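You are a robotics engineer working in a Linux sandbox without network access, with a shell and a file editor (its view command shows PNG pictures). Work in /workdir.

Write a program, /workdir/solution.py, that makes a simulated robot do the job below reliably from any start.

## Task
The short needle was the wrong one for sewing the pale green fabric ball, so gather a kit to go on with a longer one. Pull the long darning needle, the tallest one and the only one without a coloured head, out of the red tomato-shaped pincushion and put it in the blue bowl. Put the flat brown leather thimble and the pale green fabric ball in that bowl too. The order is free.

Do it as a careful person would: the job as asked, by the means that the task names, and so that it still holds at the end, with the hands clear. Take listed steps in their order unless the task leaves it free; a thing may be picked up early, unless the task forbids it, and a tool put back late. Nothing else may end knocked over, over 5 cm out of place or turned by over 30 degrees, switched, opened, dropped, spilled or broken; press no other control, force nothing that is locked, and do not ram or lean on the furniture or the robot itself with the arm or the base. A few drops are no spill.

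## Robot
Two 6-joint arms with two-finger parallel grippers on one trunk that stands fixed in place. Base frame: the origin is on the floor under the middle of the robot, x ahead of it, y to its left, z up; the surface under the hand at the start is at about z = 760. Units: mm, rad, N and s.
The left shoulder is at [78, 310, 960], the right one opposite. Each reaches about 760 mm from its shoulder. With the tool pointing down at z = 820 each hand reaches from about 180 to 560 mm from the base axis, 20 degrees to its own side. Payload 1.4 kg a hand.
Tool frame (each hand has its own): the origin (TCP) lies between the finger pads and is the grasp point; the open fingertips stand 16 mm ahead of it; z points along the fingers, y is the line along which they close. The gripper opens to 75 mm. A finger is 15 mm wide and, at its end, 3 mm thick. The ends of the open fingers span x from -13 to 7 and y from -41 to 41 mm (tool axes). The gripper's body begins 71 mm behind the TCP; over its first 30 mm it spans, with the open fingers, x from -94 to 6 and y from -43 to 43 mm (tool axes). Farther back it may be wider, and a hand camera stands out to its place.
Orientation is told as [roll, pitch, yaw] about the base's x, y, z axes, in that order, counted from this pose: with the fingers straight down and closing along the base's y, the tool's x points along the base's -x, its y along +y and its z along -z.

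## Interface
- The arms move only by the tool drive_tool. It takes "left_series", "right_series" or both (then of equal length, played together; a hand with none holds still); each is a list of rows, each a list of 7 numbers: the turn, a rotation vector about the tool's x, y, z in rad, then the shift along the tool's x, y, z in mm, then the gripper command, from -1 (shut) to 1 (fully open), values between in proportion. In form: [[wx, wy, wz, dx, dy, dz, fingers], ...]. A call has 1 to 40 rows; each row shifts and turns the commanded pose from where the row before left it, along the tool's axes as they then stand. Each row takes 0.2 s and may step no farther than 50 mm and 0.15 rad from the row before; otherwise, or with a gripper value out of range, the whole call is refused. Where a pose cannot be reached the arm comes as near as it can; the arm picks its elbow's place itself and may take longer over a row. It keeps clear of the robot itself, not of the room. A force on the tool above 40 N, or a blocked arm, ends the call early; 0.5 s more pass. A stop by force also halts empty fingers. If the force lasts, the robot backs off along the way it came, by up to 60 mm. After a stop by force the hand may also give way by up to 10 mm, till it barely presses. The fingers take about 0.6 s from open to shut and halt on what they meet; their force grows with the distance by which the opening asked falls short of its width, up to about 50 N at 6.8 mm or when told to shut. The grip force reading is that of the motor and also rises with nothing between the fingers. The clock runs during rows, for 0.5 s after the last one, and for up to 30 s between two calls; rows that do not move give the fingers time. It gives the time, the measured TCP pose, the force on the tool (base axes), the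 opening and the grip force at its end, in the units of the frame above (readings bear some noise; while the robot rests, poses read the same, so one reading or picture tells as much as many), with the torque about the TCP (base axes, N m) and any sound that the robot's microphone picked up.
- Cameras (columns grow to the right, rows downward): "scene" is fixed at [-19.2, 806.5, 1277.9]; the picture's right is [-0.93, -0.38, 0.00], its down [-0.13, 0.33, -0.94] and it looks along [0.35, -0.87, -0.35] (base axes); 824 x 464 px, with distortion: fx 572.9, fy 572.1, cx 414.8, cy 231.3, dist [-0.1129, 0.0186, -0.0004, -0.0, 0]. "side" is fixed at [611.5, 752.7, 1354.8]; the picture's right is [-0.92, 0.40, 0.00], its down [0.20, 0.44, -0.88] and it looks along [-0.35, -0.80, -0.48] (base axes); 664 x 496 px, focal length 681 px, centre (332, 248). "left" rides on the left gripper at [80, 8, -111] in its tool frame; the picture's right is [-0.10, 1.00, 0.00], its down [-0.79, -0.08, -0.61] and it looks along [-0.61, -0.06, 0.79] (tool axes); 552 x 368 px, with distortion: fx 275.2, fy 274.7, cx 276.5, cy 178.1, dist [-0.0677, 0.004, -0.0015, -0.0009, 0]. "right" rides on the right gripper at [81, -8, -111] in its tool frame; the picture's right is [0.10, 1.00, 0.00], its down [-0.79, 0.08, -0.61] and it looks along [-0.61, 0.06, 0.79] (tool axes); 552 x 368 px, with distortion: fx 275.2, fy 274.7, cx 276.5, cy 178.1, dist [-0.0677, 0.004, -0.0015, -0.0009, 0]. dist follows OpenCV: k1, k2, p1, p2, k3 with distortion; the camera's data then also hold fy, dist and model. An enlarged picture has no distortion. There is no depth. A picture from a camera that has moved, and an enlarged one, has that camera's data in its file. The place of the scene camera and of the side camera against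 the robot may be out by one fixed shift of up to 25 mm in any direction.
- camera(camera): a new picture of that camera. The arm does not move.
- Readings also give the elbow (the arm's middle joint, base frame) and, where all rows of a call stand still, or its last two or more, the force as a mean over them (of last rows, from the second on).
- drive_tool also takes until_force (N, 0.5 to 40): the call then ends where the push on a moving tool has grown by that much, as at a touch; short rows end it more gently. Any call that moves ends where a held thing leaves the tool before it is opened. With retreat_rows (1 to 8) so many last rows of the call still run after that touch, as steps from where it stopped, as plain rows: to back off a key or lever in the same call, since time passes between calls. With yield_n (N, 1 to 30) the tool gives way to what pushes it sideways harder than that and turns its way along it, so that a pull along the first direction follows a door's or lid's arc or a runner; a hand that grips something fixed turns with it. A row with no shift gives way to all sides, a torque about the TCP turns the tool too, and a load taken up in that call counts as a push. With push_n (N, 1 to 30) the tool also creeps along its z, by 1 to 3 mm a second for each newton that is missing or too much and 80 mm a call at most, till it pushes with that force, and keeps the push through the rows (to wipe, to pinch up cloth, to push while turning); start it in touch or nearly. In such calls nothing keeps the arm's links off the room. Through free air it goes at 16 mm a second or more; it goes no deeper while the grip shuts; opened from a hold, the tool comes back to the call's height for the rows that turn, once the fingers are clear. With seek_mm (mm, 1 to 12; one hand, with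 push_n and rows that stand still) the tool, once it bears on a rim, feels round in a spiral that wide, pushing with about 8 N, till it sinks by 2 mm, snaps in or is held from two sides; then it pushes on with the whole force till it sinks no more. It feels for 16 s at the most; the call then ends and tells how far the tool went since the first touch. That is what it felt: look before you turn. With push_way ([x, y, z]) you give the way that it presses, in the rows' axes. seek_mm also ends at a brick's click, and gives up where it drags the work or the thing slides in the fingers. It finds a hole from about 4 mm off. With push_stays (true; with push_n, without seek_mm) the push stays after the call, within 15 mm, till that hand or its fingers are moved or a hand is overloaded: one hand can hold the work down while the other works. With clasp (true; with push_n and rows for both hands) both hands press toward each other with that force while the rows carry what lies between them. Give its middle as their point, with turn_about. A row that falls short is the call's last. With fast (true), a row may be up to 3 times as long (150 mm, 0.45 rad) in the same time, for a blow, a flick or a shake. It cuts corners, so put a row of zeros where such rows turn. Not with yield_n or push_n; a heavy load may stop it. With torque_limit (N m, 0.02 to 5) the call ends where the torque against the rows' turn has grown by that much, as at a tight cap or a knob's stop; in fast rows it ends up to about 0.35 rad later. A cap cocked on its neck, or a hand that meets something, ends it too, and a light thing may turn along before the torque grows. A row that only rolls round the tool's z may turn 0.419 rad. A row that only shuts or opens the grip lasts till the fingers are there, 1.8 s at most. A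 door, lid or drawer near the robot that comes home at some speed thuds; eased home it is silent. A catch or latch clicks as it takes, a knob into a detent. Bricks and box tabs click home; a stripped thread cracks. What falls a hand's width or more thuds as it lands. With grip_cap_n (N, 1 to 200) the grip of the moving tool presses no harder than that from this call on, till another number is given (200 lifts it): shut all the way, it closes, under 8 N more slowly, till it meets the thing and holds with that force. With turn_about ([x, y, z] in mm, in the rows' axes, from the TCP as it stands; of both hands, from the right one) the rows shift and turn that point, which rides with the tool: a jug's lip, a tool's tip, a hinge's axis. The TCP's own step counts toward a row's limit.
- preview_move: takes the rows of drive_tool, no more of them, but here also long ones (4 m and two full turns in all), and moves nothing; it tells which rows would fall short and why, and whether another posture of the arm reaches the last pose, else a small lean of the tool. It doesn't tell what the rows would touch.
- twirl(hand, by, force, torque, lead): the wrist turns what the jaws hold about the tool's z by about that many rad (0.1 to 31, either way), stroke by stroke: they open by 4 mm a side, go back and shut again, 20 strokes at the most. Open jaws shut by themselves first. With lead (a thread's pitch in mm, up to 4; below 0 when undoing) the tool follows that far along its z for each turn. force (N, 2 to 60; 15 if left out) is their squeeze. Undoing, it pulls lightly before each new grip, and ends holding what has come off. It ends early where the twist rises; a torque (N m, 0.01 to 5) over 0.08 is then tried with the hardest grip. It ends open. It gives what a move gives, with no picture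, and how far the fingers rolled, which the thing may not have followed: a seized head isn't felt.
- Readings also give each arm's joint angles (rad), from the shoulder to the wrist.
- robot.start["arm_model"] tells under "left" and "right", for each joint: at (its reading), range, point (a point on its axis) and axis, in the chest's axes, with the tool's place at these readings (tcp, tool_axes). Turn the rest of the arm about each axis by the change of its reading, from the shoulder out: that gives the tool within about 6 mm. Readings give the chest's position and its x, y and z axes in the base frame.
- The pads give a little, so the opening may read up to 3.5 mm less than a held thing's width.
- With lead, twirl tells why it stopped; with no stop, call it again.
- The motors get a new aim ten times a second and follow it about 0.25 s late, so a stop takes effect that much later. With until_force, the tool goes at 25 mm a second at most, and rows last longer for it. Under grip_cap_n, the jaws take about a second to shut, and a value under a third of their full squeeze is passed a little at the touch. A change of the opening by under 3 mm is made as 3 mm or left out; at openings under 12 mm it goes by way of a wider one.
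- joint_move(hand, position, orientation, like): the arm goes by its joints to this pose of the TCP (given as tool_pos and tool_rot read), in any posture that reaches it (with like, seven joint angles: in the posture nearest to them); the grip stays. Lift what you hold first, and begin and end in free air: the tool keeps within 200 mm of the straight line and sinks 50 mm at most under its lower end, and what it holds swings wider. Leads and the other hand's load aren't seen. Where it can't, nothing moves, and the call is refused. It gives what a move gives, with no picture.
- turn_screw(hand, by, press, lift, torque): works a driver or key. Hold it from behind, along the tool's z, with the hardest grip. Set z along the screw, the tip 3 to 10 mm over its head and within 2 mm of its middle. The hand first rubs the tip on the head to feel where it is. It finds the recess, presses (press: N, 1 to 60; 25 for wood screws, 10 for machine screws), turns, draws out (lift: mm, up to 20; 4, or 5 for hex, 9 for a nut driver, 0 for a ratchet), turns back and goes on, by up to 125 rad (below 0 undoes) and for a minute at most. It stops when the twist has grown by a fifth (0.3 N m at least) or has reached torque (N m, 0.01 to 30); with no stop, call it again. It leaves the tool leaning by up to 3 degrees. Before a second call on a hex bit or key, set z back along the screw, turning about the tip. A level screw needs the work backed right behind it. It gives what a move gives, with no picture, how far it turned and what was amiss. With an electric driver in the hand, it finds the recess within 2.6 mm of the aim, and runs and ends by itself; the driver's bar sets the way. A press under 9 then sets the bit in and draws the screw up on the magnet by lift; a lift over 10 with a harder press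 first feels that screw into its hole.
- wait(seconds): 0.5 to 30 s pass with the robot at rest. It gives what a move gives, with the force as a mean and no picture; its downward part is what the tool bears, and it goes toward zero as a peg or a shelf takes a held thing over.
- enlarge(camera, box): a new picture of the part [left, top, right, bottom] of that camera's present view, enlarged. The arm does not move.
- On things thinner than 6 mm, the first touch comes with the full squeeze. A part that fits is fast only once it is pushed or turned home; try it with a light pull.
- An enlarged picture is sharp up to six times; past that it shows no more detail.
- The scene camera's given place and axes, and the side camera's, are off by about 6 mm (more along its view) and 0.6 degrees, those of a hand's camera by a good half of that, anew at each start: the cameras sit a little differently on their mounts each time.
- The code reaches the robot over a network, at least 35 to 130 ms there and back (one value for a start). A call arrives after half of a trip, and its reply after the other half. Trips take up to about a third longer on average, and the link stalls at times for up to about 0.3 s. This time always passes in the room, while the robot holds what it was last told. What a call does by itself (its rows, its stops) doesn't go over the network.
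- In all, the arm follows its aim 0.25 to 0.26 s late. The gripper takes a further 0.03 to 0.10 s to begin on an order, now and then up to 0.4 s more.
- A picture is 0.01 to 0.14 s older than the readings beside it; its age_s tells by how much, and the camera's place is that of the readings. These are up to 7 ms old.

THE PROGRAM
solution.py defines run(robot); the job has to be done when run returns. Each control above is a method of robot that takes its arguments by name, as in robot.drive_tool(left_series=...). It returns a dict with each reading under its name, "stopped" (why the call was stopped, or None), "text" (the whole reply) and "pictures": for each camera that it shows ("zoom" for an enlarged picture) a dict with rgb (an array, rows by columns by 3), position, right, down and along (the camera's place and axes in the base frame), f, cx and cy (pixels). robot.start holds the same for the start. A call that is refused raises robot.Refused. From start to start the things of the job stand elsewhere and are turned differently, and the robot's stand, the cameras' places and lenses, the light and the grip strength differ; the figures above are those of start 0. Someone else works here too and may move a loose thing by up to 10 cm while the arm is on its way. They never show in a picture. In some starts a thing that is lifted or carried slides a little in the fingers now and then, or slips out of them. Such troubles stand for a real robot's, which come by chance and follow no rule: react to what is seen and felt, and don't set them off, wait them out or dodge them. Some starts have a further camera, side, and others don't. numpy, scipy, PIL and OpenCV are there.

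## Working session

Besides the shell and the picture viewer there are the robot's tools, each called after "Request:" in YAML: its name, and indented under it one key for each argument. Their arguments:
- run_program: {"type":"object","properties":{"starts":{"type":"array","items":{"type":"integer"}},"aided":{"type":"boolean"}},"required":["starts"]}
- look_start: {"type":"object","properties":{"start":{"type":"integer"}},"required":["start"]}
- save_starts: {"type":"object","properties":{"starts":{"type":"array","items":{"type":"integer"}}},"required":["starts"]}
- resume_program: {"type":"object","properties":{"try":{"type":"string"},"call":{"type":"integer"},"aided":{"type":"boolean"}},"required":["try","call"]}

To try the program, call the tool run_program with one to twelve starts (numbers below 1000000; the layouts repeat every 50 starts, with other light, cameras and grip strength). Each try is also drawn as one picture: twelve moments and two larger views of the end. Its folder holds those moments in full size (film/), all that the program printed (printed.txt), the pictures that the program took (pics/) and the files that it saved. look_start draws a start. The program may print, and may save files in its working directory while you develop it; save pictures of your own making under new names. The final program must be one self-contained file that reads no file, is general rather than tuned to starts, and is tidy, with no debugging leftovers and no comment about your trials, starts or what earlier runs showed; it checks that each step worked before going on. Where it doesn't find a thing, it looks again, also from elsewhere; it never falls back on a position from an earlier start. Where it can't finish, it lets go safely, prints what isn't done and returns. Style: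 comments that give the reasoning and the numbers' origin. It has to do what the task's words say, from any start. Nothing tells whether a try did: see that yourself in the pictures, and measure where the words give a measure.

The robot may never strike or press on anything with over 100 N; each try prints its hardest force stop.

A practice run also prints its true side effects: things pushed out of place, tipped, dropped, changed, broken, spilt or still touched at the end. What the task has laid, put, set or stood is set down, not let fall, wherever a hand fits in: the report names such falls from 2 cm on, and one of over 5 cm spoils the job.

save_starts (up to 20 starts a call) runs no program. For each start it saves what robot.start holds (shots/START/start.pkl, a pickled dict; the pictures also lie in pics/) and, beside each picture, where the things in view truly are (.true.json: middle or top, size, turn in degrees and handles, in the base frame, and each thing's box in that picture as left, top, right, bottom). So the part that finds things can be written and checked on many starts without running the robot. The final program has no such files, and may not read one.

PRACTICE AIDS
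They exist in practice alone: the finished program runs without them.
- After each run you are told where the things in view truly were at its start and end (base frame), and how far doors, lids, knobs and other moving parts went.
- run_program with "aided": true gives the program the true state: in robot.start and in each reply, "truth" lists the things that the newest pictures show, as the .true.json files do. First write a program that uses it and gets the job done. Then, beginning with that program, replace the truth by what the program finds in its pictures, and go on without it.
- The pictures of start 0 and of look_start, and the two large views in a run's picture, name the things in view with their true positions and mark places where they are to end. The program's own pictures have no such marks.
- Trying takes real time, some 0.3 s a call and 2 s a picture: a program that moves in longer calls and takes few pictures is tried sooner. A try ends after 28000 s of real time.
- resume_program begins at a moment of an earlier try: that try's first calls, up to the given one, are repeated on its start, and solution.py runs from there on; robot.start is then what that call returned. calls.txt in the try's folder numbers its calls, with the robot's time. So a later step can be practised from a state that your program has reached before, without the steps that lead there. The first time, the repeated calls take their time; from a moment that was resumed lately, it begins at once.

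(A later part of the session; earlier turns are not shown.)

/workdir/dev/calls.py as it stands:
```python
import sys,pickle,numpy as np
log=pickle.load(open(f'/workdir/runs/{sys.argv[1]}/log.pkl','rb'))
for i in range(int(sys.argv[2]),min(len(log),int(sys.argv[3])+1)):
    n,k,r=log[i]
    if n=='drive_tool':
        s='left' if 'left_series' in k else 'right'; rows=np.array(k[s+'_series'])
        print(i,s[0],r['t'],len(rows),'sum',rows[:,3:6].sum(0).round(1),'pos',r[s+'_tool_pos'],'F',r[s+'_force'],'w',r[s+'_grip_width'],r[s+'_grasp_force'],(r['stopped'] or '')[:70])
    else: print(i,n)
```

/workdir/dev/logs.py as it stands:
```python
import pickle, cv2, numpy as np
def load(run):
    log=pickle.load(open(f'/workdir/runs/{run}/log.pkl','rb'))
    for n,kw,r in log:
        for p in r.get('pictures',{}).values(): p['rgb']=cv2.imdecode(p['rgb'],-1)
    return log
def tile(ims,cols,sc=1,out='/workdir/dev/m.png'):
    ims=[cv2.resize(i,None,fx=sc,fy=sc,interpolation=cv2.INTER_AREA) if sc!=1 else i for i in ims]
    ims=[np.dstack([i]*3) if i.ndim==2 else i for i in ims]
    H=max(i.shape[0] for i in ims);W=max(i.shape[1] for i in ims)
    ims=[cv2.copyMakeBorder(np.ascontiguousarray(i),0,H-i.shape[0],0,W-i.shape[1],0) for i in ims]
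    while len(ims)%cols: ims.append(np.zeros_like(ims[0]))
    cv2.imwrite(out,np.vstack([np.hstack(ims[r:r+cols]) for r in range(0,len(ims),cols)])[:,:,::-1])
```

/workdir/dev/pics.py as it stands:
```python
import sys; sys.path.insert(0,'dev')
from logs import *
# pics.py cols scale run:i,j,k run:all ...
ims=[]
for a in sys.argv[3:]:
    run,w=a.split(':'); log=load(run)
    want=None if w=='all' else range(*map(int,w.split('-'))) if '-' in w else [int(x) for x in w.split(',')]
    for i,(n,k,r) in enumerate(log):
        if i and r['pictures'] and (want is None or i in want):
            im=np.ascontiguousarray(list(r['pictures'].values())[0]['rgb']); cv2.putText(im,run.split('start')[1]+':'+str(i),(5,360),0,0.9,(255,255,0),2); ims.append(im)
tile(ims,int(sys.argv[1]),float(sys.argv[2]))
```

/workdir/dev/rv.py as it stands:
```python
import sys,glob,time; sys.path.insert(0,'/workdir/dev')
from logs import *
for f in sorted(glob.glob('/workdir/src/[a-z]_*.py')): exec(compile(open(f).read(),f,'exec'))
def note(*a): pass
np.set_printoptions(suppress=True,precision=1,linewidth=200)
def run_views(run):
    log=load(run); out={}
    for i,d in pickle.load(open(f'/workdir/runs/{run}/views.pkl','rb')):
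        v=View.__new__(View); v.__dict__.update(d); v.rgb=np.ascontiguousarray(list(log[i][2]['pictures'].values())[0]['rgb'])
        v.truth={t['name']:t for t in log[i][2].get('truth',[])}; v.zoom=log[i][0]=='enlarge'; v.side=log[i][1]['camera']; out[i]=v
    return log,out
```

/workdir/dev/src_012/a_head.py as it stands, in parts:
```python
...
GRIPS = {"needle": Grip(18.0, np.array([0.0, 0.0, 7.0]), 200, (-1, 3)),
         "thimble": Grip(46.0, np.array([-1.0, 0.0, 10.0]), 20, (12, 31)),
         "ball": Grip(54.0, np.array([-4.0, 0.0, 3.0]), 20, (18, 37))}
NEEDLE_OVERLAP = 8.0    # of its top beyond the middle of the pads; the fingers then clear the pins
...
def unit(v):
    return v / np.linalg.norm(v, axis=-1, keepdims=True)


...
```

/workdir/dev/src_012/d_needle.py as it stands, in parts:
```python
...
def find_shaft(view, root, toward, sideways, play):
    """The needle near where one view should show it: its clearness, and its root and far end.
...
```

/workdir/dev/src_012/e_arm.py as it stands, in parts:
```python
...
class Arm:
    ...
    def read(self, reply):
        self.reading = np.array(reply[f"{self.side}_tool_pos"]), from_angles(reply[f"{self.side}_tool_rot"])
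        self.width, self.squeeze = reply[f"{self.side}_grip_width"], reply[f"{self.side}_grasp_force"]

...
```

```bash
cd /workdir && python3 dev/pics.py 4 0.75 018_start16:27,34,50,56 018_start25:34,42,48,50 018_start20:67 018_start21:67,77,89; python3 dev/calls.py 018_start20 68 72; python3 dev/calls.py 018_start25 42 47;  python3 dev/calls.py 018_start21 70 74; python3 - <<'E'
import pickle,numpy as np
from scipy.spatial.transform import Rotation as Ro
def fa(r): return Ro.from_euler("xyz", r).as_matrix() @ np.diag([-1.0, 1.0, -1.0])
log=pickle.load(open('/workdir/runs/018_start25/log.pkl','rb'))
for i,(n,k,r) in enumerate(log[:64]):
    for t in r.get('truth',[]):
        if 'darning' in t['name'] and i>33 and n=='drive_tool':
            R=fa(r['left_tool_rot']); print(i,t['centre'],((np.array(t['centre'])-r['left_tool_pos'])@R).round(0),r['left_grip_width'],R[2].round(2), t.get('yaw'))
E
```

```text
68 r 105.1 6 sum [18.5  6.6 41.3] pos [453.0, -229.5, 804.8] F [-0.7, -1.2, 2.0] w 46.5 0.1 
69 r 106.7 5 sum [ 9.7  2.4 19.9] pos [451.0, -228.1, 783.4] F [0.8, -1.4, 0.9] w 46.5 0.0 
70 r 109.0 8 sum [10.9 -0.9 25.7] pos [451.1, -228.1, 780.2] F [-4.7, -2.6, 17.9] w 45.8 0.1 
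71 r 110.6 5 sum [ -9.9   0.8 -23.4] pos [451.2, -228.2, 783.1] F [1.1, 1.1, 4.2] w 46.2 0.0 
72 r 112.2 5 sum [-38.3  -1.  -84.4] pos [449.6, -230.6, 860.5] F [0.1, 0.9, -2.8] w 46.5 0.2 
42 camera
43 l 66.0 4 sum [-0.7  2.  10.5] pos [410.7, 81.5, 795.9] F [-0.2, 1.3, 3.1] w 0.0 49.6 
44 l 67.6 4 sum [0. 0. 0.] pos [411.3, 80.9, 795.7] F [-0.8, 0.6, 2.4] w 14.0 0.0 
45 l 70.3 10 sum [  9.5 -16.4 -77.7] pos [407.3, 83.4, 859.4] F [1.1, -0.6, -2.2] w 14.0 0.0 
46 l 74.4 17 sum [ 26.   -6.  -20.6] pos [381.8, 78.0, 883.9] F [4.3, -1.9, 0.7] w 74.9 0.0 
47 wait
70 r 111.3 8 sum [11.9 -2.6 23.3] pos [460.1, -331.3, 782.7] F [-4.1, 1.5, 11.3] w 45.5 0.0 
71 r 112.8 4 sum [ -8.9   2.  -17.3] pos [460.0, -331.7, 784.5] F [0.4, 0.2, 3.1] w 45.9 0.1 
72 r 115.8 4 sum [0. 0. 0.] pos [461.0, -331.8, 784.0] F [1.5, 0.3, 3.2] w 18.5 18.7 
73 r 118.0 10 sum [-37.    4.  -71.3] pos [455.7, -330.5, 808.3] F [0.2, -0.8, 0.3] w 7.0 37.5 stopped in row 5 (right hand): the held thing left the tool; the comma
74 r 119.6 5 sum [-33.1   8.3 -66. ] pos [452.4, -329.3, 875.5] F [-3.4, 0.7, -2.9] w 7.0 37.3 
35 [392.0, 76.0, 894.0] [17.  6. 12.] 0.0 [ 0.16 -0.19 -0.97] -142.0
36 [394.0, 75.0, 852.0] [17.  6. 12.] 0.0 [ 0.15 -0.19 -0.97] -142.0
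39 [396.0, 74.0, 818.0] [17.  5. 11.] 0.0 [ 0.15 -0.19 -0.97] -142.0
40 [394.0, 75.0, 793.0] [16.  6. 12.] 0.0 [ 0.15 -0.19 -0.97] -142.0
43 [394.0, 74.0, 786.0] [16.  6. 11.] 0.0 [ 0.15 -0.2  -0.97] -142.0
44 [388.0, 78.0, 791.0] [20. 13.  5.] 14.0 [ 0.15 -0.21 -0.97] -147.0
45 [383.0, 80.0, 858.0] [21. 12.  3.] 14.0 [ 0.18 -0.17 -0.97] -148.0
46 [387.0, 131.0, 876.0] [26. 47.  2.] 74.9 [-0.21 -0.02 -0.98] 142.0
51 [390.0, 126.0, 880.0] [26. 47.  1.] 74.9 [-0.22 -0.02 -0.97] 141.0
56 [390.0, 125.0, 880.0] [26. 46.  1.] 74.9 [-0.23 -0.02 -0.97] 141.0
61 [247.0, 434.0, 984.0] [23. 35.  0.] 74.9 [-0.04 -0.03 -1.  ] 176.0
62 [247.0, 434.0, 984.0] [23. 35.  0.] 74.9 [-0.04 -0.03 -1.  ] 176.0
```

View /workdir/dev/m.png

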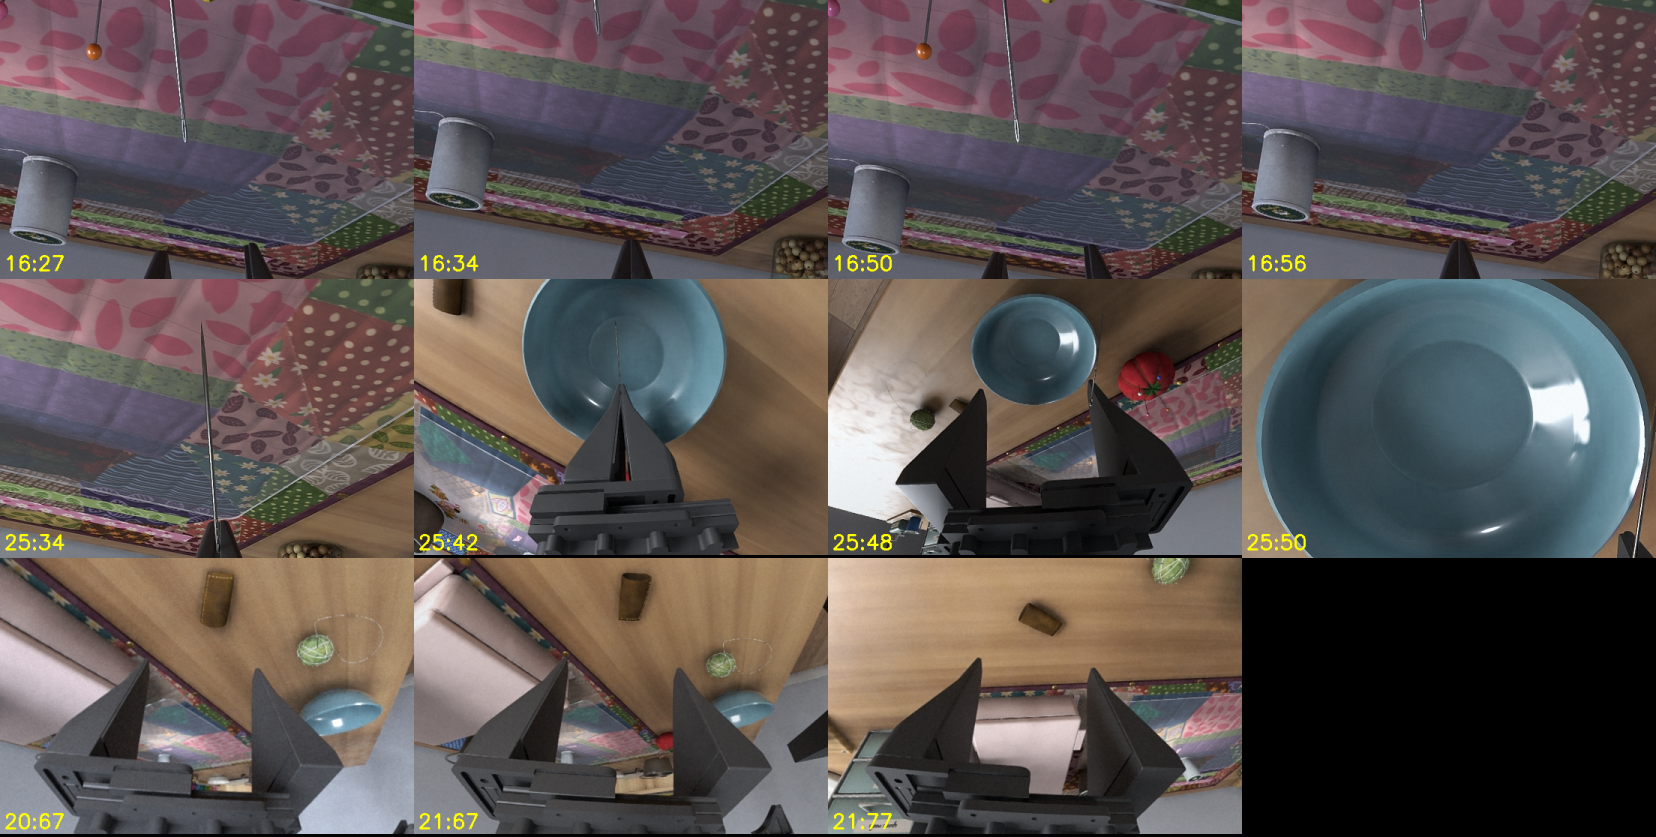

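```bash
cd /workdir && cat > dev/t_depth.py <<'E'
from rv import *
import re
for run in sorted(sum((glob.glob('runs/'+g) for g in sys.argv[1:]),[])):
    N=open(run+'/notes.txt').read()
    m=re.search(r'\[(\d+)\] pulled',N)
    if not m: continue
    log,V=run_views(run[5:]); i=int(m.group(1)); v=V[i]
    up=np.array([0.191,0.284,0.94]); d=-up@v.tool; d[1]=0; d=unit(d)
    hold=GRIPS['needle'].hold; top=hold-NEEDLE_OVERLAP*d
    W=lambda q: v.tcp+v.tool@q
    c,end=find_shaft(v,W(top+20*d),W(top+45*d),v.tool[:,1],3)
    s=np.linalg.norm(end-W(top)); D=np.linalg.norm(W(top+30*d)-v.eye)
    sh=re.findall(r'shaft \S+ (\[.*?\])',N)[-1]; sq=re.findall(r'squeeze (\S+) (\S+)',N)[-1]
    print(run[5:],'angle %.0f len %.1f depth err %.1f'%(np.degrees(np.arctan2(d[0],d[2])),s,D*(60/s-1)),sh,sq, re.findall(r'offset (.*)',N)[0])
E
python3 dev/t_depth.py '01[0128]_*'
```

```text
010_start12 angle 59 len 62.5 depth err -5.7 [-5.2  4.2 -2.7] ('42.80', '38.70') [-0.8  0.3  2.6]
010_start2 angle 63 len 58.0 depth err 4.9 [ 2.4 -3.1  1.2] ('44.80', '40.40') [-1.6 -1.6 -0.7]
010_start4 angle 61 len 53.5 depth err 17.1 [-0.   0.2  0. ] ('47.90', '42.00') [-5.2  1.   0.7]
010_start5 angle 58 len 60.0 depth err -0.0 [-5.1  2.  -3.5] ('46.10', '40.90') [2.8 2.2 2.3]
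011_start12 angle 59 len 63.0 depth err -6.7 [-4.3  4.2 -2.2] ('42.40', '38.30') [-0.8  0.3  2.6]
011_start2 angle 62 len 54.5 depth err 14.4 [ 2.3 -2.6  1.2] ('44.10', '40.40') [-1.6 -1.6 -0.7]
011_start4 angle 61 len 60.0 depth err -0.0 [ 0.4 -0.1  0.2] ('50.60', '41.80') [-5.2  1.   0.7]
011_start5 angle 63 len 60.5 depth err -1.2 [-1.9  6.2 -0.7] ('48.70', '40.90') [2.8 2.2 2.3]
011_start7 angle 58 len 60.0 depth err -0.0 [0.6 2.4 0.5] ('47.60', '45.90') [-1.   0.8  1.3]
011_start8 angle 59 len 60.5 depth err -1.2 [0.8 0.2 0.5] ('54.60', '43.20') [1.8 1.1 0.8]
012_start10 angle 58 len 57.5 depth err 6.4 [-0.7 -1.  -0.6] ('48.00', '35.80') [ 3.2  2.8 -2.7]
012_start11 angle 56 len 55.0 depth err 13.3 [-1.8  1.1 -1. ] ('48.40', '45.30') [ 1.  -1.7 -0.2]
012_start13 angle 62 len 59.5 depth err 1.2 [-2.7  1.  -1.5] ('46.70', '35.80') [ 1.9 -3.2 -4.3]
012_start9 angle 59 len 61.5 depth err -3.7 [-1.8  0.6 -1. ] ('52.90', '45.30') [ 5.8 -2.5 -4.9]
018_start14 angle 58 len 56.5 depth err 8.7 [-3.2  2.  -1.7] ('49.80', '37.20') [-3.7  0.6  1.8]
018_start15 angle 56 len 62.5 depth err -5.6 [-2.7  0.5 -1.5] ('47.50', '43.80') [-1.1 -1.3  3.5]
018_start17 angle 59 len 55.5 depth err 11.3 [-1.3  0.4 -0.7] ('45.20', '41.20') [-4.1 -0.5  3.9]
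018_start18 angle 59 len 60.0 depth err -0.0 [-0.9  0.7 -0.5] ('53.20', '42.10') [-0.8 -1.4  1.8]
018_start19 angle 60 len 58.5 depth err 3.7 [-0.9  0.5 -0.5] ('46.90', '36.20') [ 1.9 -0.2 -1.9]
018_start20 angle 59 len 60.0 depth err 0.0 [-3.8  4.1 -1.9] ('44.60', '34.80') [-3.2 -1.4  1.3]
018_start21 angle 59 len 59.0 depth err 2.4 [ 1.9 -1.7  1. ] ('46.50', '39.60') [-1.2  0.2  0.4]
018_start22 angle 59 len 61.0 depth err -2.3 [1.6 1.2 1. ] ('52.70', '42.10') [-5.5 -0.3 -0.4]
018_start23 angle 58 len 57.5 depth err 6.2 [ 1.4 -0.7  0.7] ('52.60', '39.50') [-2.   1.7  1.4]
018_start24 angle 57 len 60.5 depth err -1.2 [-0.6  2.  -0.2] ('44.20', '38.70') [-1.  -1.  -0.2]
018_start25 angle 60 len 58.5 depth err 3.7 [-2.4  2.9 -1.2] ('49.60', '41.00') [-1.8 -0.2 -1.4]
```

```bash
cd /workdir && cat > solution.py <<'E'
import numpy as np
def run(robot):
    def show(tag, box=(200,70,380,190)):
        c = robot.enlarge(camera='left', box=list(box)); t = [t for t in c.get('truth', []) if 'darning' in t['name']]
        print(tag, c.get('left_tool_pos'), t and (t[0]['centre'], t[0]['yaw']))
    def go(row, g, n=4, **k): return robot.drive_tool(left_series=[[*[x / n for x in row], 2*g/75-1]]*n, **k)
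    show('held', (225,100,325,167))
    go([0]*6, 14); show('open', (225,100,325,167))
    go([0,0,0,0,0,-25], 14); go([0]*6, 60); show('wide', (330,100,430,167))
E
```

```text
(no output)
```

Request:
resume_program:
  try: "018_start25"
  call: 43
  aided: true

```text
start 25: the program ran to its end; ended at 71 s after 6 calls; force stops 0; side effects: scrap bowl is still touched; long darning needle was let fall 3 cm into its place; picture: runs/019_start25/film.png
truly, at the start (base frame, mm): scrap bowl middle [393.0, 75.0, 782.0], turned 71.0 degrees; leather thimble middle [416.0, -75.0, 766.0], turned -173.0 degrees; fabric ball middle [380.0, -130.0, 775.0], turned -90.0 degrees; finished fabric bead middle [605.0, 451.0, 777.0], turned -90.0 degrees; finished fabric bead middle [605.0, 479.0, 777.0], turned -90.0 degrees; pincushion middle [520.0, 150.0, 782.0], turned 90.0 degrees; pot of finished beads middle [630.0, 465.0, 790.0], turned 10.0 degrees; finished fabric bead middle [630.0, 465.0, 777.0], turned -90.0 degrees; finished fabric bead middle [630.0, 436.0, 777.0], turned -90.0 degrees; finished fabric bead middle [630.0, 493.0, 777.0], turned -90.0 degrees
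truly, at the end (base frame, mm): scrap bowl middle [404.0, 79.0, 782.0], turned 94.0 degrees; leather thimble middle [416.0, -75.0, 766.0], turned -173.0 degrees; fabric ball middle [380.0, -130.0, 775.0], turned -90.0 degrees; pincushion middle [516.0, 155.0, 782.0], turned 93.0 degrees; stray fabric scrap middle [684.0, -9.0, 766.0], its own corners [[678.0, 5.0, 766.0], [677.0, -17.0, 766.0], [689.0, -18.0, 766.0], [690.0, -7.0, 766.0]], 100% lying open; frosted craft mat middle [735.0, 100.0, 765.0], turned -90.0 degrees; stray fabric scrap middle [760.0, 76.0, 766.0], its own corners [[749.0, 81.0, 766.0], [746.0, 75.0, 766.0], [778.0, 70.0, 766.0], [767.0, 79.0, 766.0]], 100% lying open; fabric scrap middle [745.0, -74.0, 766.0], its own corners [[736.0, -69.0, 767.0], [734.0, -78.0, 766.0], [753.0, -79.0, 766.0], [759.0, -70.0, 766.0]], 100% lying open; fabric scrap middle [749.0, -66.0, 766.0], its own corners [[740.0, -61.0, 766.0], [737.0, -71.0, 766.0], [760.0, -72.0, 766.0], [760.0, -61.0, 766.0]], 100% lying open; fabric scrap middle [762.0, -52.0, 766.0], its own corners [[759.0, -39.0, 766.0], [758.0, -62.0, 766.0], [762.0, -62.0, 766.0], [770.0, -44.0, 767.0]], 100% lying open; fabric scrap middle [769.0, -37.0, 766.0], its own corners [[766.0, -30.0, 766.0], [762.0, -41.0, 766.0], [770.0, -44.0, 766.0], [777.0, -33.0, 766.0]], 100% lying open; stray fabric scrap middle [783.0, 9.0, 766.0], its own corners [[777.0, 10.0, 766.0], [782.0, 4.0, 766.0], [789.0, 7.0, 767.0], [785.0, 17.0, 766.0]], 100% lying open; fabric scrap middle [774.0, -43.0, 766.0], its own corners [[776.0, -35.0, 766.0], [768.0, -48.0, 766.0], [773.0, -50.0, 766.0], [780.0, -38.0, 766.0]], 100% lying open; stray fabric scrap middle [790.0, 12.0, 766.0], its own corners [[785.0, 16.0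, 766.0], [787.0, 6.0, 766.0], [795.0, 8.0, 766.0], [792.0, 18.0, 766.0]], 100% lying open; fabric scrap middle [775.0, -51.0, 766.0], its own corners [[766.0, -50.0, 766.0], [770.0, -58.0, 766.0], [782.0, -52.0, 766.0], [781.0, -42.0, 766.0]], 100% lying open; stray fabric scrap middle [798.0, 30.0, 766.0], its own corners [[789.0, 35.0, 766.0], [789.0, 35.0, 766.0], [806.0, 19.0, 766.0], [799.0, 38.0, 766.0]], 100% lying open
truly, parts that move: bail of the pot of finished beads turns from 0 (shut) to 165 (open) degrees: -0 at the start, -0 to -0 on the way, -0 at the end
held None ([394.0, 74.0, 786.0], -142.0)
open None ([388.0, 78.0, 792.0], -147.0)
wide None []
```

```bash
cd /workdir && cat > dev/zooms.py <<'E'
import cv2,glob,numpy as np,sys
run,n,cols=sys.argv[1],int(sys.argv[2]),int(sys.argv[3]); w=int(sys.argv[4]) if len(sys.argv)>4 else 552
f=sorted(glob.glob(f'/workdir/runs/{run}/pics/*zoom*.png'))[-n:]
ims=[(255*(cv2.resize(cv2.imread(x),(w,w*2//3))/255)**0.65).astype(np.uint8) for x in f]
while len(ims)%cols: ims.append(ims[0]*0)
cv2.imwrite('/workdir/dev/m.png',np.vstack([np.hstack(ims[i:i+cols]) for i in range(0,len(ims),cols)]))
E
python3 dev/zooms.py $(ls runs | tail -1) 3 3
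```

```text
(no output)
```

View /workdir/dev/m.png

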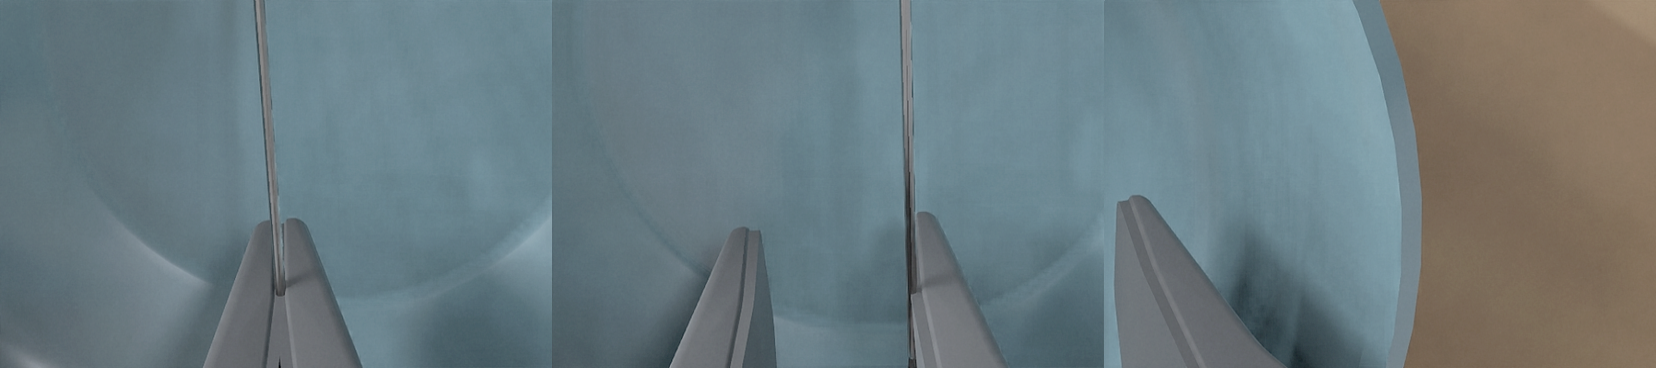

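```bash
cd /workdir && cat dev/build.sh && wc -l src/*.py && cat src/a_head.py src/b_view.py
```

```text
#!/bin/bash
# build.sh dev|final
cd /workdir
if [ "$1" = final ]; then cat src/[a-z]_*.py | grep -v '^ *note(' > solution.py; else cat src/[a-z]_*.py dev/tail.py > solution.py; fi
python3 -c "import ast;ast.parse(open('solution.py').read())" && wc -l solution.py
  108 src/a_head.py
  176 src/b_view.py
  241 src/c_find.py
  114 src/d_needle.py
  140 src/e_arm.py
  113 src/f_plan.py
  363 src/g_job.py
 1255 total
"""Put the darning needle, the leather thimble and the fabric ball into the blue bowl.

The arms' readings are degrees off and the cameras sit loosely, so each hand first
calibrates itself from its own pictures, and every thing is measured again from close by
just before the hand goes for it. All lengths are in mm, in the base frame unless told.
"""
from collections import namedtuple
from itertools import combinations, product

import cv2
import numpy as np
from scipy.ndimage import correlate1d, map_coordinates
from scipy.optimize import least_squares, minimize
from scipy.spatial.transform import Rotation

UP = np.array([0.0, 0.0, 1.0])
TABLE = 760.0                   # height of the table, from the robot's description
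CLOTH = TABLE + 5               # top of the quilt and its mat, where nearly all texture is
WORK_AREA = (190, 720), (-480, 480)     # x and y range of the table that the hands can serve

# Measured sizes of the things.
BOWL_RADIUS, BOWL_DEPTH = 61.0, 43.0
BOWL_SECTION = (24, 34, 44, 52, 58), (6.5, 11, 19, 30, BOWL_DEPTH)     # inside: radius, height
BALL_RADIUS = 15.5
CUSHION_RADIUS, CUSHION_HEIGHT = 33.0, 44.0
THIMBLE_LENGTH, THIMBLE_WIDTH, THIMBLE_HEIGHT = 46.0, 25.0, 12.0
NEEDLE_LENGTH = 60.0
# What the hand keeps clear of: a radius, and the top over the thing's middle (pins included).
BULK = {"ball": (17, 16), "thimble": (17, 7), "pincushion": (36, 39), "needle": (0, 0)}

# A finger is a wedge. Its end lies 16 ahead of the TCP and is 11 wide; the edge on the
# camera's side runs straight back, the other one flares out by 0.85 per mm.
TIP_Z, TIP_X, FLARE = 16.0, 5.5, 0.85
FULL_OPENING = 75.0

# How each thing is taken: the opening (about 10 to spare on each side), the point of the tool
# frame that goes to the thing's middle, the squeeze in N, and the widths that mean a good hold.
Grip = namedtuple("Grip", "opening hold force widths")
GRIPS = {"needle": Grip(18.0, np.array([0.0, 0.0, 7.0]), 200, (-1, 3)),
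         "thimble": Grip(46.0, np.array([-1.0, 0.0, 10.0]), 20, (12, 31)),
         "ball": Grip(54.0, np.array([-4.0, 0.0, 3.0]), 20, (18, 37))}
NEEDLE_OVERLAP = 8.0    # of its top beyond the middle of the pads; the fingers then clear the pins
PULL = 70.0             # frees the needle (20 in the cushion) and lifts its point over the pins
TRAVEL = TABLE + 115    # an empty hand at this height clears all things, the needle too (80)
CARRY = 75.0            # lifts a thing over the bowl's rim (43), though the arm may sag by 15
LET_GO = 14.0           # how far the fingers open to release a thing


class Trouble(Exception):
    """A step did not work; the message says which."""


class Missing(Trouble):
    """A search from all sides has not found a thing."""


# ------------------------------------------------------------------------------ geometry

def unit(v):
    return v / np.linalg.norm(v, axis=-1, keepdims=True)


def turn(rotation_vector):
    return Rotation.from_rotvec(rotation_vector).as_matrix()


def turn_between(start, end):
    """Rotation vector, in base axes, that takes one attitude to another."""
    return Rotation.from_matrix(end @ np.swapaxes(start, -1, -2)).as_rotvec()


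def from_angles(roll_pitch_yaw):
    """Tool axes (as columns) for an orientation told the robot's way."""
    return Rotation.from_euler("xyz", roll_pitch_yaw).as_matrix() @ np.diag([-1.0, 1.0, -1.0])


def attitude(heading, tilt, roll=0.0):
    """Tool axes facing `heading`, the fingers swung forward from plumb by `tilt` (degrees)."""
    return from_angles(np.radians(np.stack(np.broadcast_arrays(roll, -tilt, heading), axis=-1)))


def compass(heading):
    angle = np.radians(heading)
    return np.stack([np.cos(angle), np.sin(angle), 0 * angle], axis=-1)


def bearing(v):
    return np.degrees(np.arctan2(v[1], v[0]))


def apart(a, b):
    """Horizontal distance."""
    return np.linalg.norm((np.asarray(a) - b)[..., :2], axis=-1)


def at_height(point, z):
    return np.array([point[0], point[1], z])


def finger_points(opening, side, backs=(0, 12, 24, 36, 48, 60, 75)):
    """Points on the edges of one finger in the tool frame, `backs` mm behind its end."""
    points = []
    for back in backs:
        thickness = np.interp(back, [0, 25, 75], [3, 7, 27])
        for x in np.linspace(TIP_X, -TIP_X - FLARE * back, 3):
            points += [(x, side * (opening / 2 + t), TIP_Z - back) for t in (0, thickness)]
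    return np.array(points)


# ------------------------------------------------------------------------------ pictures

class View:
    """A hand camera's picture, with the arm's best knowledge of where the camera was."""

    def __init__(self, picture, arm):
        self.rgb = np.ascontiguousarray(picture["rgb"])
        f = picture["f"]
        self.matrix = np.array([[f, 0, picture["cx"]],
                                [0, picture.get("fy", f), picture["cy"]], [0, 0, 1]])
        self.distortion = np.array(picture.get("dist", np.zeros(5)), float)
        self.tcp, self.tool, self.opening = arm.p, arm.R, arm.width
        self.eye = arm.p + arm.R @ arm.camera_place
        self.axes = arm.R @ arm.camera_axes

    def shift(self, rotation, offset):
        """Correct the hand's pose by a turn about the TCP and an offset."""
        self.eye = self.tcp + rotation @ (self.eye - self.tcp) + offset
        self.tcp = self.tcp + offset
        self.axes, self.tool = rotation @ self.axes, rotation @ self.tool

    def pixels(self, points):
        points = np.asarray(points, float)
        local = (points - self.eye) @ self.axes
        x, y = np.moveaxis(local[..., :2] / np.maximum(local[..., 2:], 1.0), -1, 0)
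        k1, k2, p1, p2, _ = self.distortion
        r2 = np.minimum(x * x + y * y, 3.0)     # the lens model holds only in the picture
        gain = 1 + k1 * r2 + k2 * r2 * r2
        bent = np.stack([x * gain + 2 * p1 * x * y + p2 * (r2 + 2 * x * x),
                         y * gain + 2 * p2 * x * y + p1 * (r2 + 2 * y * y)], axis=-1)
        return bent * self.matrix.diagonal()[:2] + self.matrix[:2, 2]

    def rays(self, pixels):
        pixels = np.asarray(pixels, float).reshape(-1, 1, 2)
        flat = cv2.undistortPoints(pixels, self.matrix, self.distortion)[:, 0]
        return unit(np.column_stack([flat, np.ones(len(flat))])) @ self.axes.T

    def on_plane(self, pixels, z):
        """Where the pixels' rays meet the level z; rays that never do end far away."""
        rays = self.rays(pixels)
        return self.eye + rays * ((z - self.eye[2]) / np.minimum(rays[:, 2:], -1e-3))

    def scale(self, point):
        """Pixels per mm at a point."""
        return self.matrix[0, 0] / max((point - self.eye) @ self.axes[:, 2], 1.0)

    def free(self, margin=1.5):
        """Mask of the pixels that the hand itself doesn't cover."""
        mask = np.ones(self.rgb.shape[:2], np.uint8)
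        body = np.array(list(product((8, -94), (-70, 70), (-56, -95))))
        for part in (finger_points(self.opening, 1, (0, 25)), finger_points(self.opening, -1, (0, 25)),
                     finger_points(self.opening, 1, (25, 75)), finger_points(self.opening, -1, (25, 75)),
                     body):
            outline = cv2.convexHull(self.pixels(self.tcp + part @ self.tool.T).astype(np.int32))
            cv2.fillConvexPoly(mask, outline, 0)
            cv2.polylines(mask, [outline], True, 0, int(2 * margin * self.scale(self.tcp)) + 1)
        return mask

    def log_colours(self):
        """Logarithms of red, green and blue: their differences don't depend on brightness."""
        return cv2.split(np.log(cv2.GaussianBlur(self.rgb.astype(np.float32), (0, 0), 0.8) + 6))


def sample(image, pixels):
    return map_coordinates(image, [pixels[..., 1], pixels[..., 0]], order=1, cval=0.0)


def edge_steps(image, corners, shifts):
    """Outside less inside along a line of corners (turning right), for each shift of the line."""
    lengths = np.r_[0, np.linalg.norm(np.diff(corners, axis=0), axis=1).cumsum()]
    line = np.column_stack([np.interp(np.linspace(0, lengths[-1], 61), lengths, c) for c in corners.T])
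    middles, outward = (line[1:] + line[:-1]) / 2, 1.2 * unit(np.diff(line, axis=0))[:, ::-1] * [1, -1]
    return sample(image, middles + outward + shifts[:, None]) - sample(image, middles - outward + shifts[:, None])


def find_camera_offset(views):
    """How far the camera sits from its assumed place (tool axes), from the open fingertips.

    The outline of each fingertip is slid over the pictures till it has dark inside and
    bright outside; the camera is then put where it would see the tips there.
    """
    view = views[0]
    brightness = [np.log(v.rgb.max(axis=2) + 10.0) for v in views]
    shifts = np.mgrid[-18:18:0.5, -18:18:0.5].reshape(2, -1).T
    tips, seen = [], []
    for side in (-1, 1):
        # The open tips' inner faces are 38 from the middle (41 outside, 3 thick).
        corners = np.array([(-TIP_X - 24 * FLARE, 38, TIP_Z - 24), (-TIP_X, 38, TIP_Z),
                            (TIP_X, 38, TIP_Z), (TIP_X, 41, TIP_Z), (TIP_X, 44.5, TIP_Z - 24)])
        corners = view.tcp + (corners * [1, side, 1]) @ view.tool.T
        outline = view.pixels(corners)
        contrast = sum(edge_steps(image, outline[::side], shifts).clip(-0.2, 0.6).mean(axis=1)
                       for image in brightness)
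        tips.append(corners[2])
        seen.append(outline[2] + shifts[contrast.argmax()])
    fit = least_squares(lambda d: (view.pixels(tips - view.tool @ d) - seen).ravel(), np.zeros(3))
    # The mount is off by a few mm; more than that, or tips that disagree, is a false match.
    return fit.x if np.abs(fit.fun).max() < 1.5 and np.linalg.norm(fit.x) < 14 else None


def matched_rays(views):
    """Features seen in two views: the views' numbers and the two rays, for all pairs."""
    sift = cv2.SIFT_create(2000, contrastThreshold=0.015)
    features = []
    for view in views:
        grey = cv2.createCLAHE(2.0, (4, 4)).apply(cv2.cvtColor(view.rgb, cv2.COLOR_RGB2GRAY))
        spots, looks = sift.detectAndCompute(grey, view.free(margin=4))
        features.append((view.rays([s.pt for s in spots]), np.sqrt(looks / looks.sum(axis=1, keepdims=True)))
                        if len(spots) > 10 else None)
    rows = [np.empty((0, 8))]
    for a, b in combinations([i for i, f in enumerate(features) if f], 2):
        pairs = cv2.BFMatcher().knnMatch(features[a][1], features[b][1], k=2)
        rows += [np.r_[a, b, features[a][0][m.queryIdx], features[b][0][m.trainIdx]]
                 for m, runner_up in pairs if m.distance < 0.8 * runner_up.distance]
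    rows = np.vstack(rows)
    return rows[:, 0].astype(int), rows[:, 1].astype(int), rows[:, 2:5], rows[:, 5:]


def adjust_views(views, doubt_degrees, doubt_height):
    """Move the views till matched rays meet, and meet on the cloth where they are near it.

    The readings' error is nearly the same in neighbouring poses: one common turn and height
    offset, and per view only the joints' play (about 0.25 degrees and 1 mm). Returns the
    common part, or None, with the views untouched, where too few features agree.
    """
    a, b, ray_a, ray_b = matched_rays(views)
    tcps = np.array([v.tcp for v in views])
    arms = np.array([v.eye - v.tcp for v in views])
    spread = np.r_[[np.radians(doubt_degrees)] * 3, doubt_height,
                   ([np.radians(0.25)] * 3 + [1.0] * 3) * len(views)]

    def corrections(x):
        own = x[4:].reshape(-1, 6)
        return turn(own[:, :3]) @ turn(x[:3]), own[:, 3:] + x[3] * UP

    def misses(x):
        """Per match: how far the rays pass each other (pixels), and where (mm over the cloth)."""
        rotations, offsets = corrections(x)
        eyes = tcps + offsets + np.einsum("nij,nj->ni", rotations, arms)
        u = np.einsum("nij,nj->ni", rotations[a], ray_a)
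        v = np.einsum("nij,nj->ni", rotations[b], ray_b)
        base, normal = eyes[b] - eyes[a], np.cross(u, v)
        along = (np.cross(base, v) * normal).sum(1) / np.maximum((normal ** 2).sum(1), 1e-9)
        gap = (unit(np.cross(base, u)) * v).sum(1) * views[0].matrix[0, 0]
        return gap, eyes[a, 2] + along * u[:, 2] - CLOTH

    def refine(x, gap_scale, height_scale):
        """One Gauss-Newton step, with weights that ignore what is far beyond the scales."""
        residual = np.concatenate(misses(x))
        jacobian = np.column_stack([(np.concatenate(misses(x + step)) - residual) / step.sum()
                                    for step in np.diag(spread * 1e-3)])
        scales = np.repeat([gap_scale, height_scale], len(a))
        weights = 1 / (scales * (1 + (residual / scales) ** 2)) ** 2
        return x - np.linalg.solve(jacobian.T * weights @ jacobian + np.diag(spread ** -2),
                                   jacobian.T @ (weights * residual) + x / spread ** 2)

    if len(a) < 40:
        return None
    x = np.zeros(len(spread))
    for gap_scale in (20, 10, 5, 3, 2, 1, 1):
        x = refine(x, gap_scale, 1e9)
    gap, height = misses(x)
    levels = np.arange(-25.0, 26.0)
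    x[3] -= levels[(np.abs(height[np.abs(gap) < 1.5] - levels[:, None]) < 5).sum(1).argmax()]
    for height_scale in (8, 6, 4, 3, 3, 3):
        x = refine(x, 0.7, height_scale)
    gap, height = misses(x)
    agree = (np.abs(gap) < 1) & (np.abs(height) < 4)
    if min(np.sum(agree & ((a == i) | (b == i))) for i in range(len(views))) < 15 \
            or np.linalg.norm(x[:3]) > np.radians(10):
        return None
    for view, rotation, offset in zip(views, *corrections(x)):
        view.shift(rotation, offset)
    return turn(x[:3]), x[3]
```

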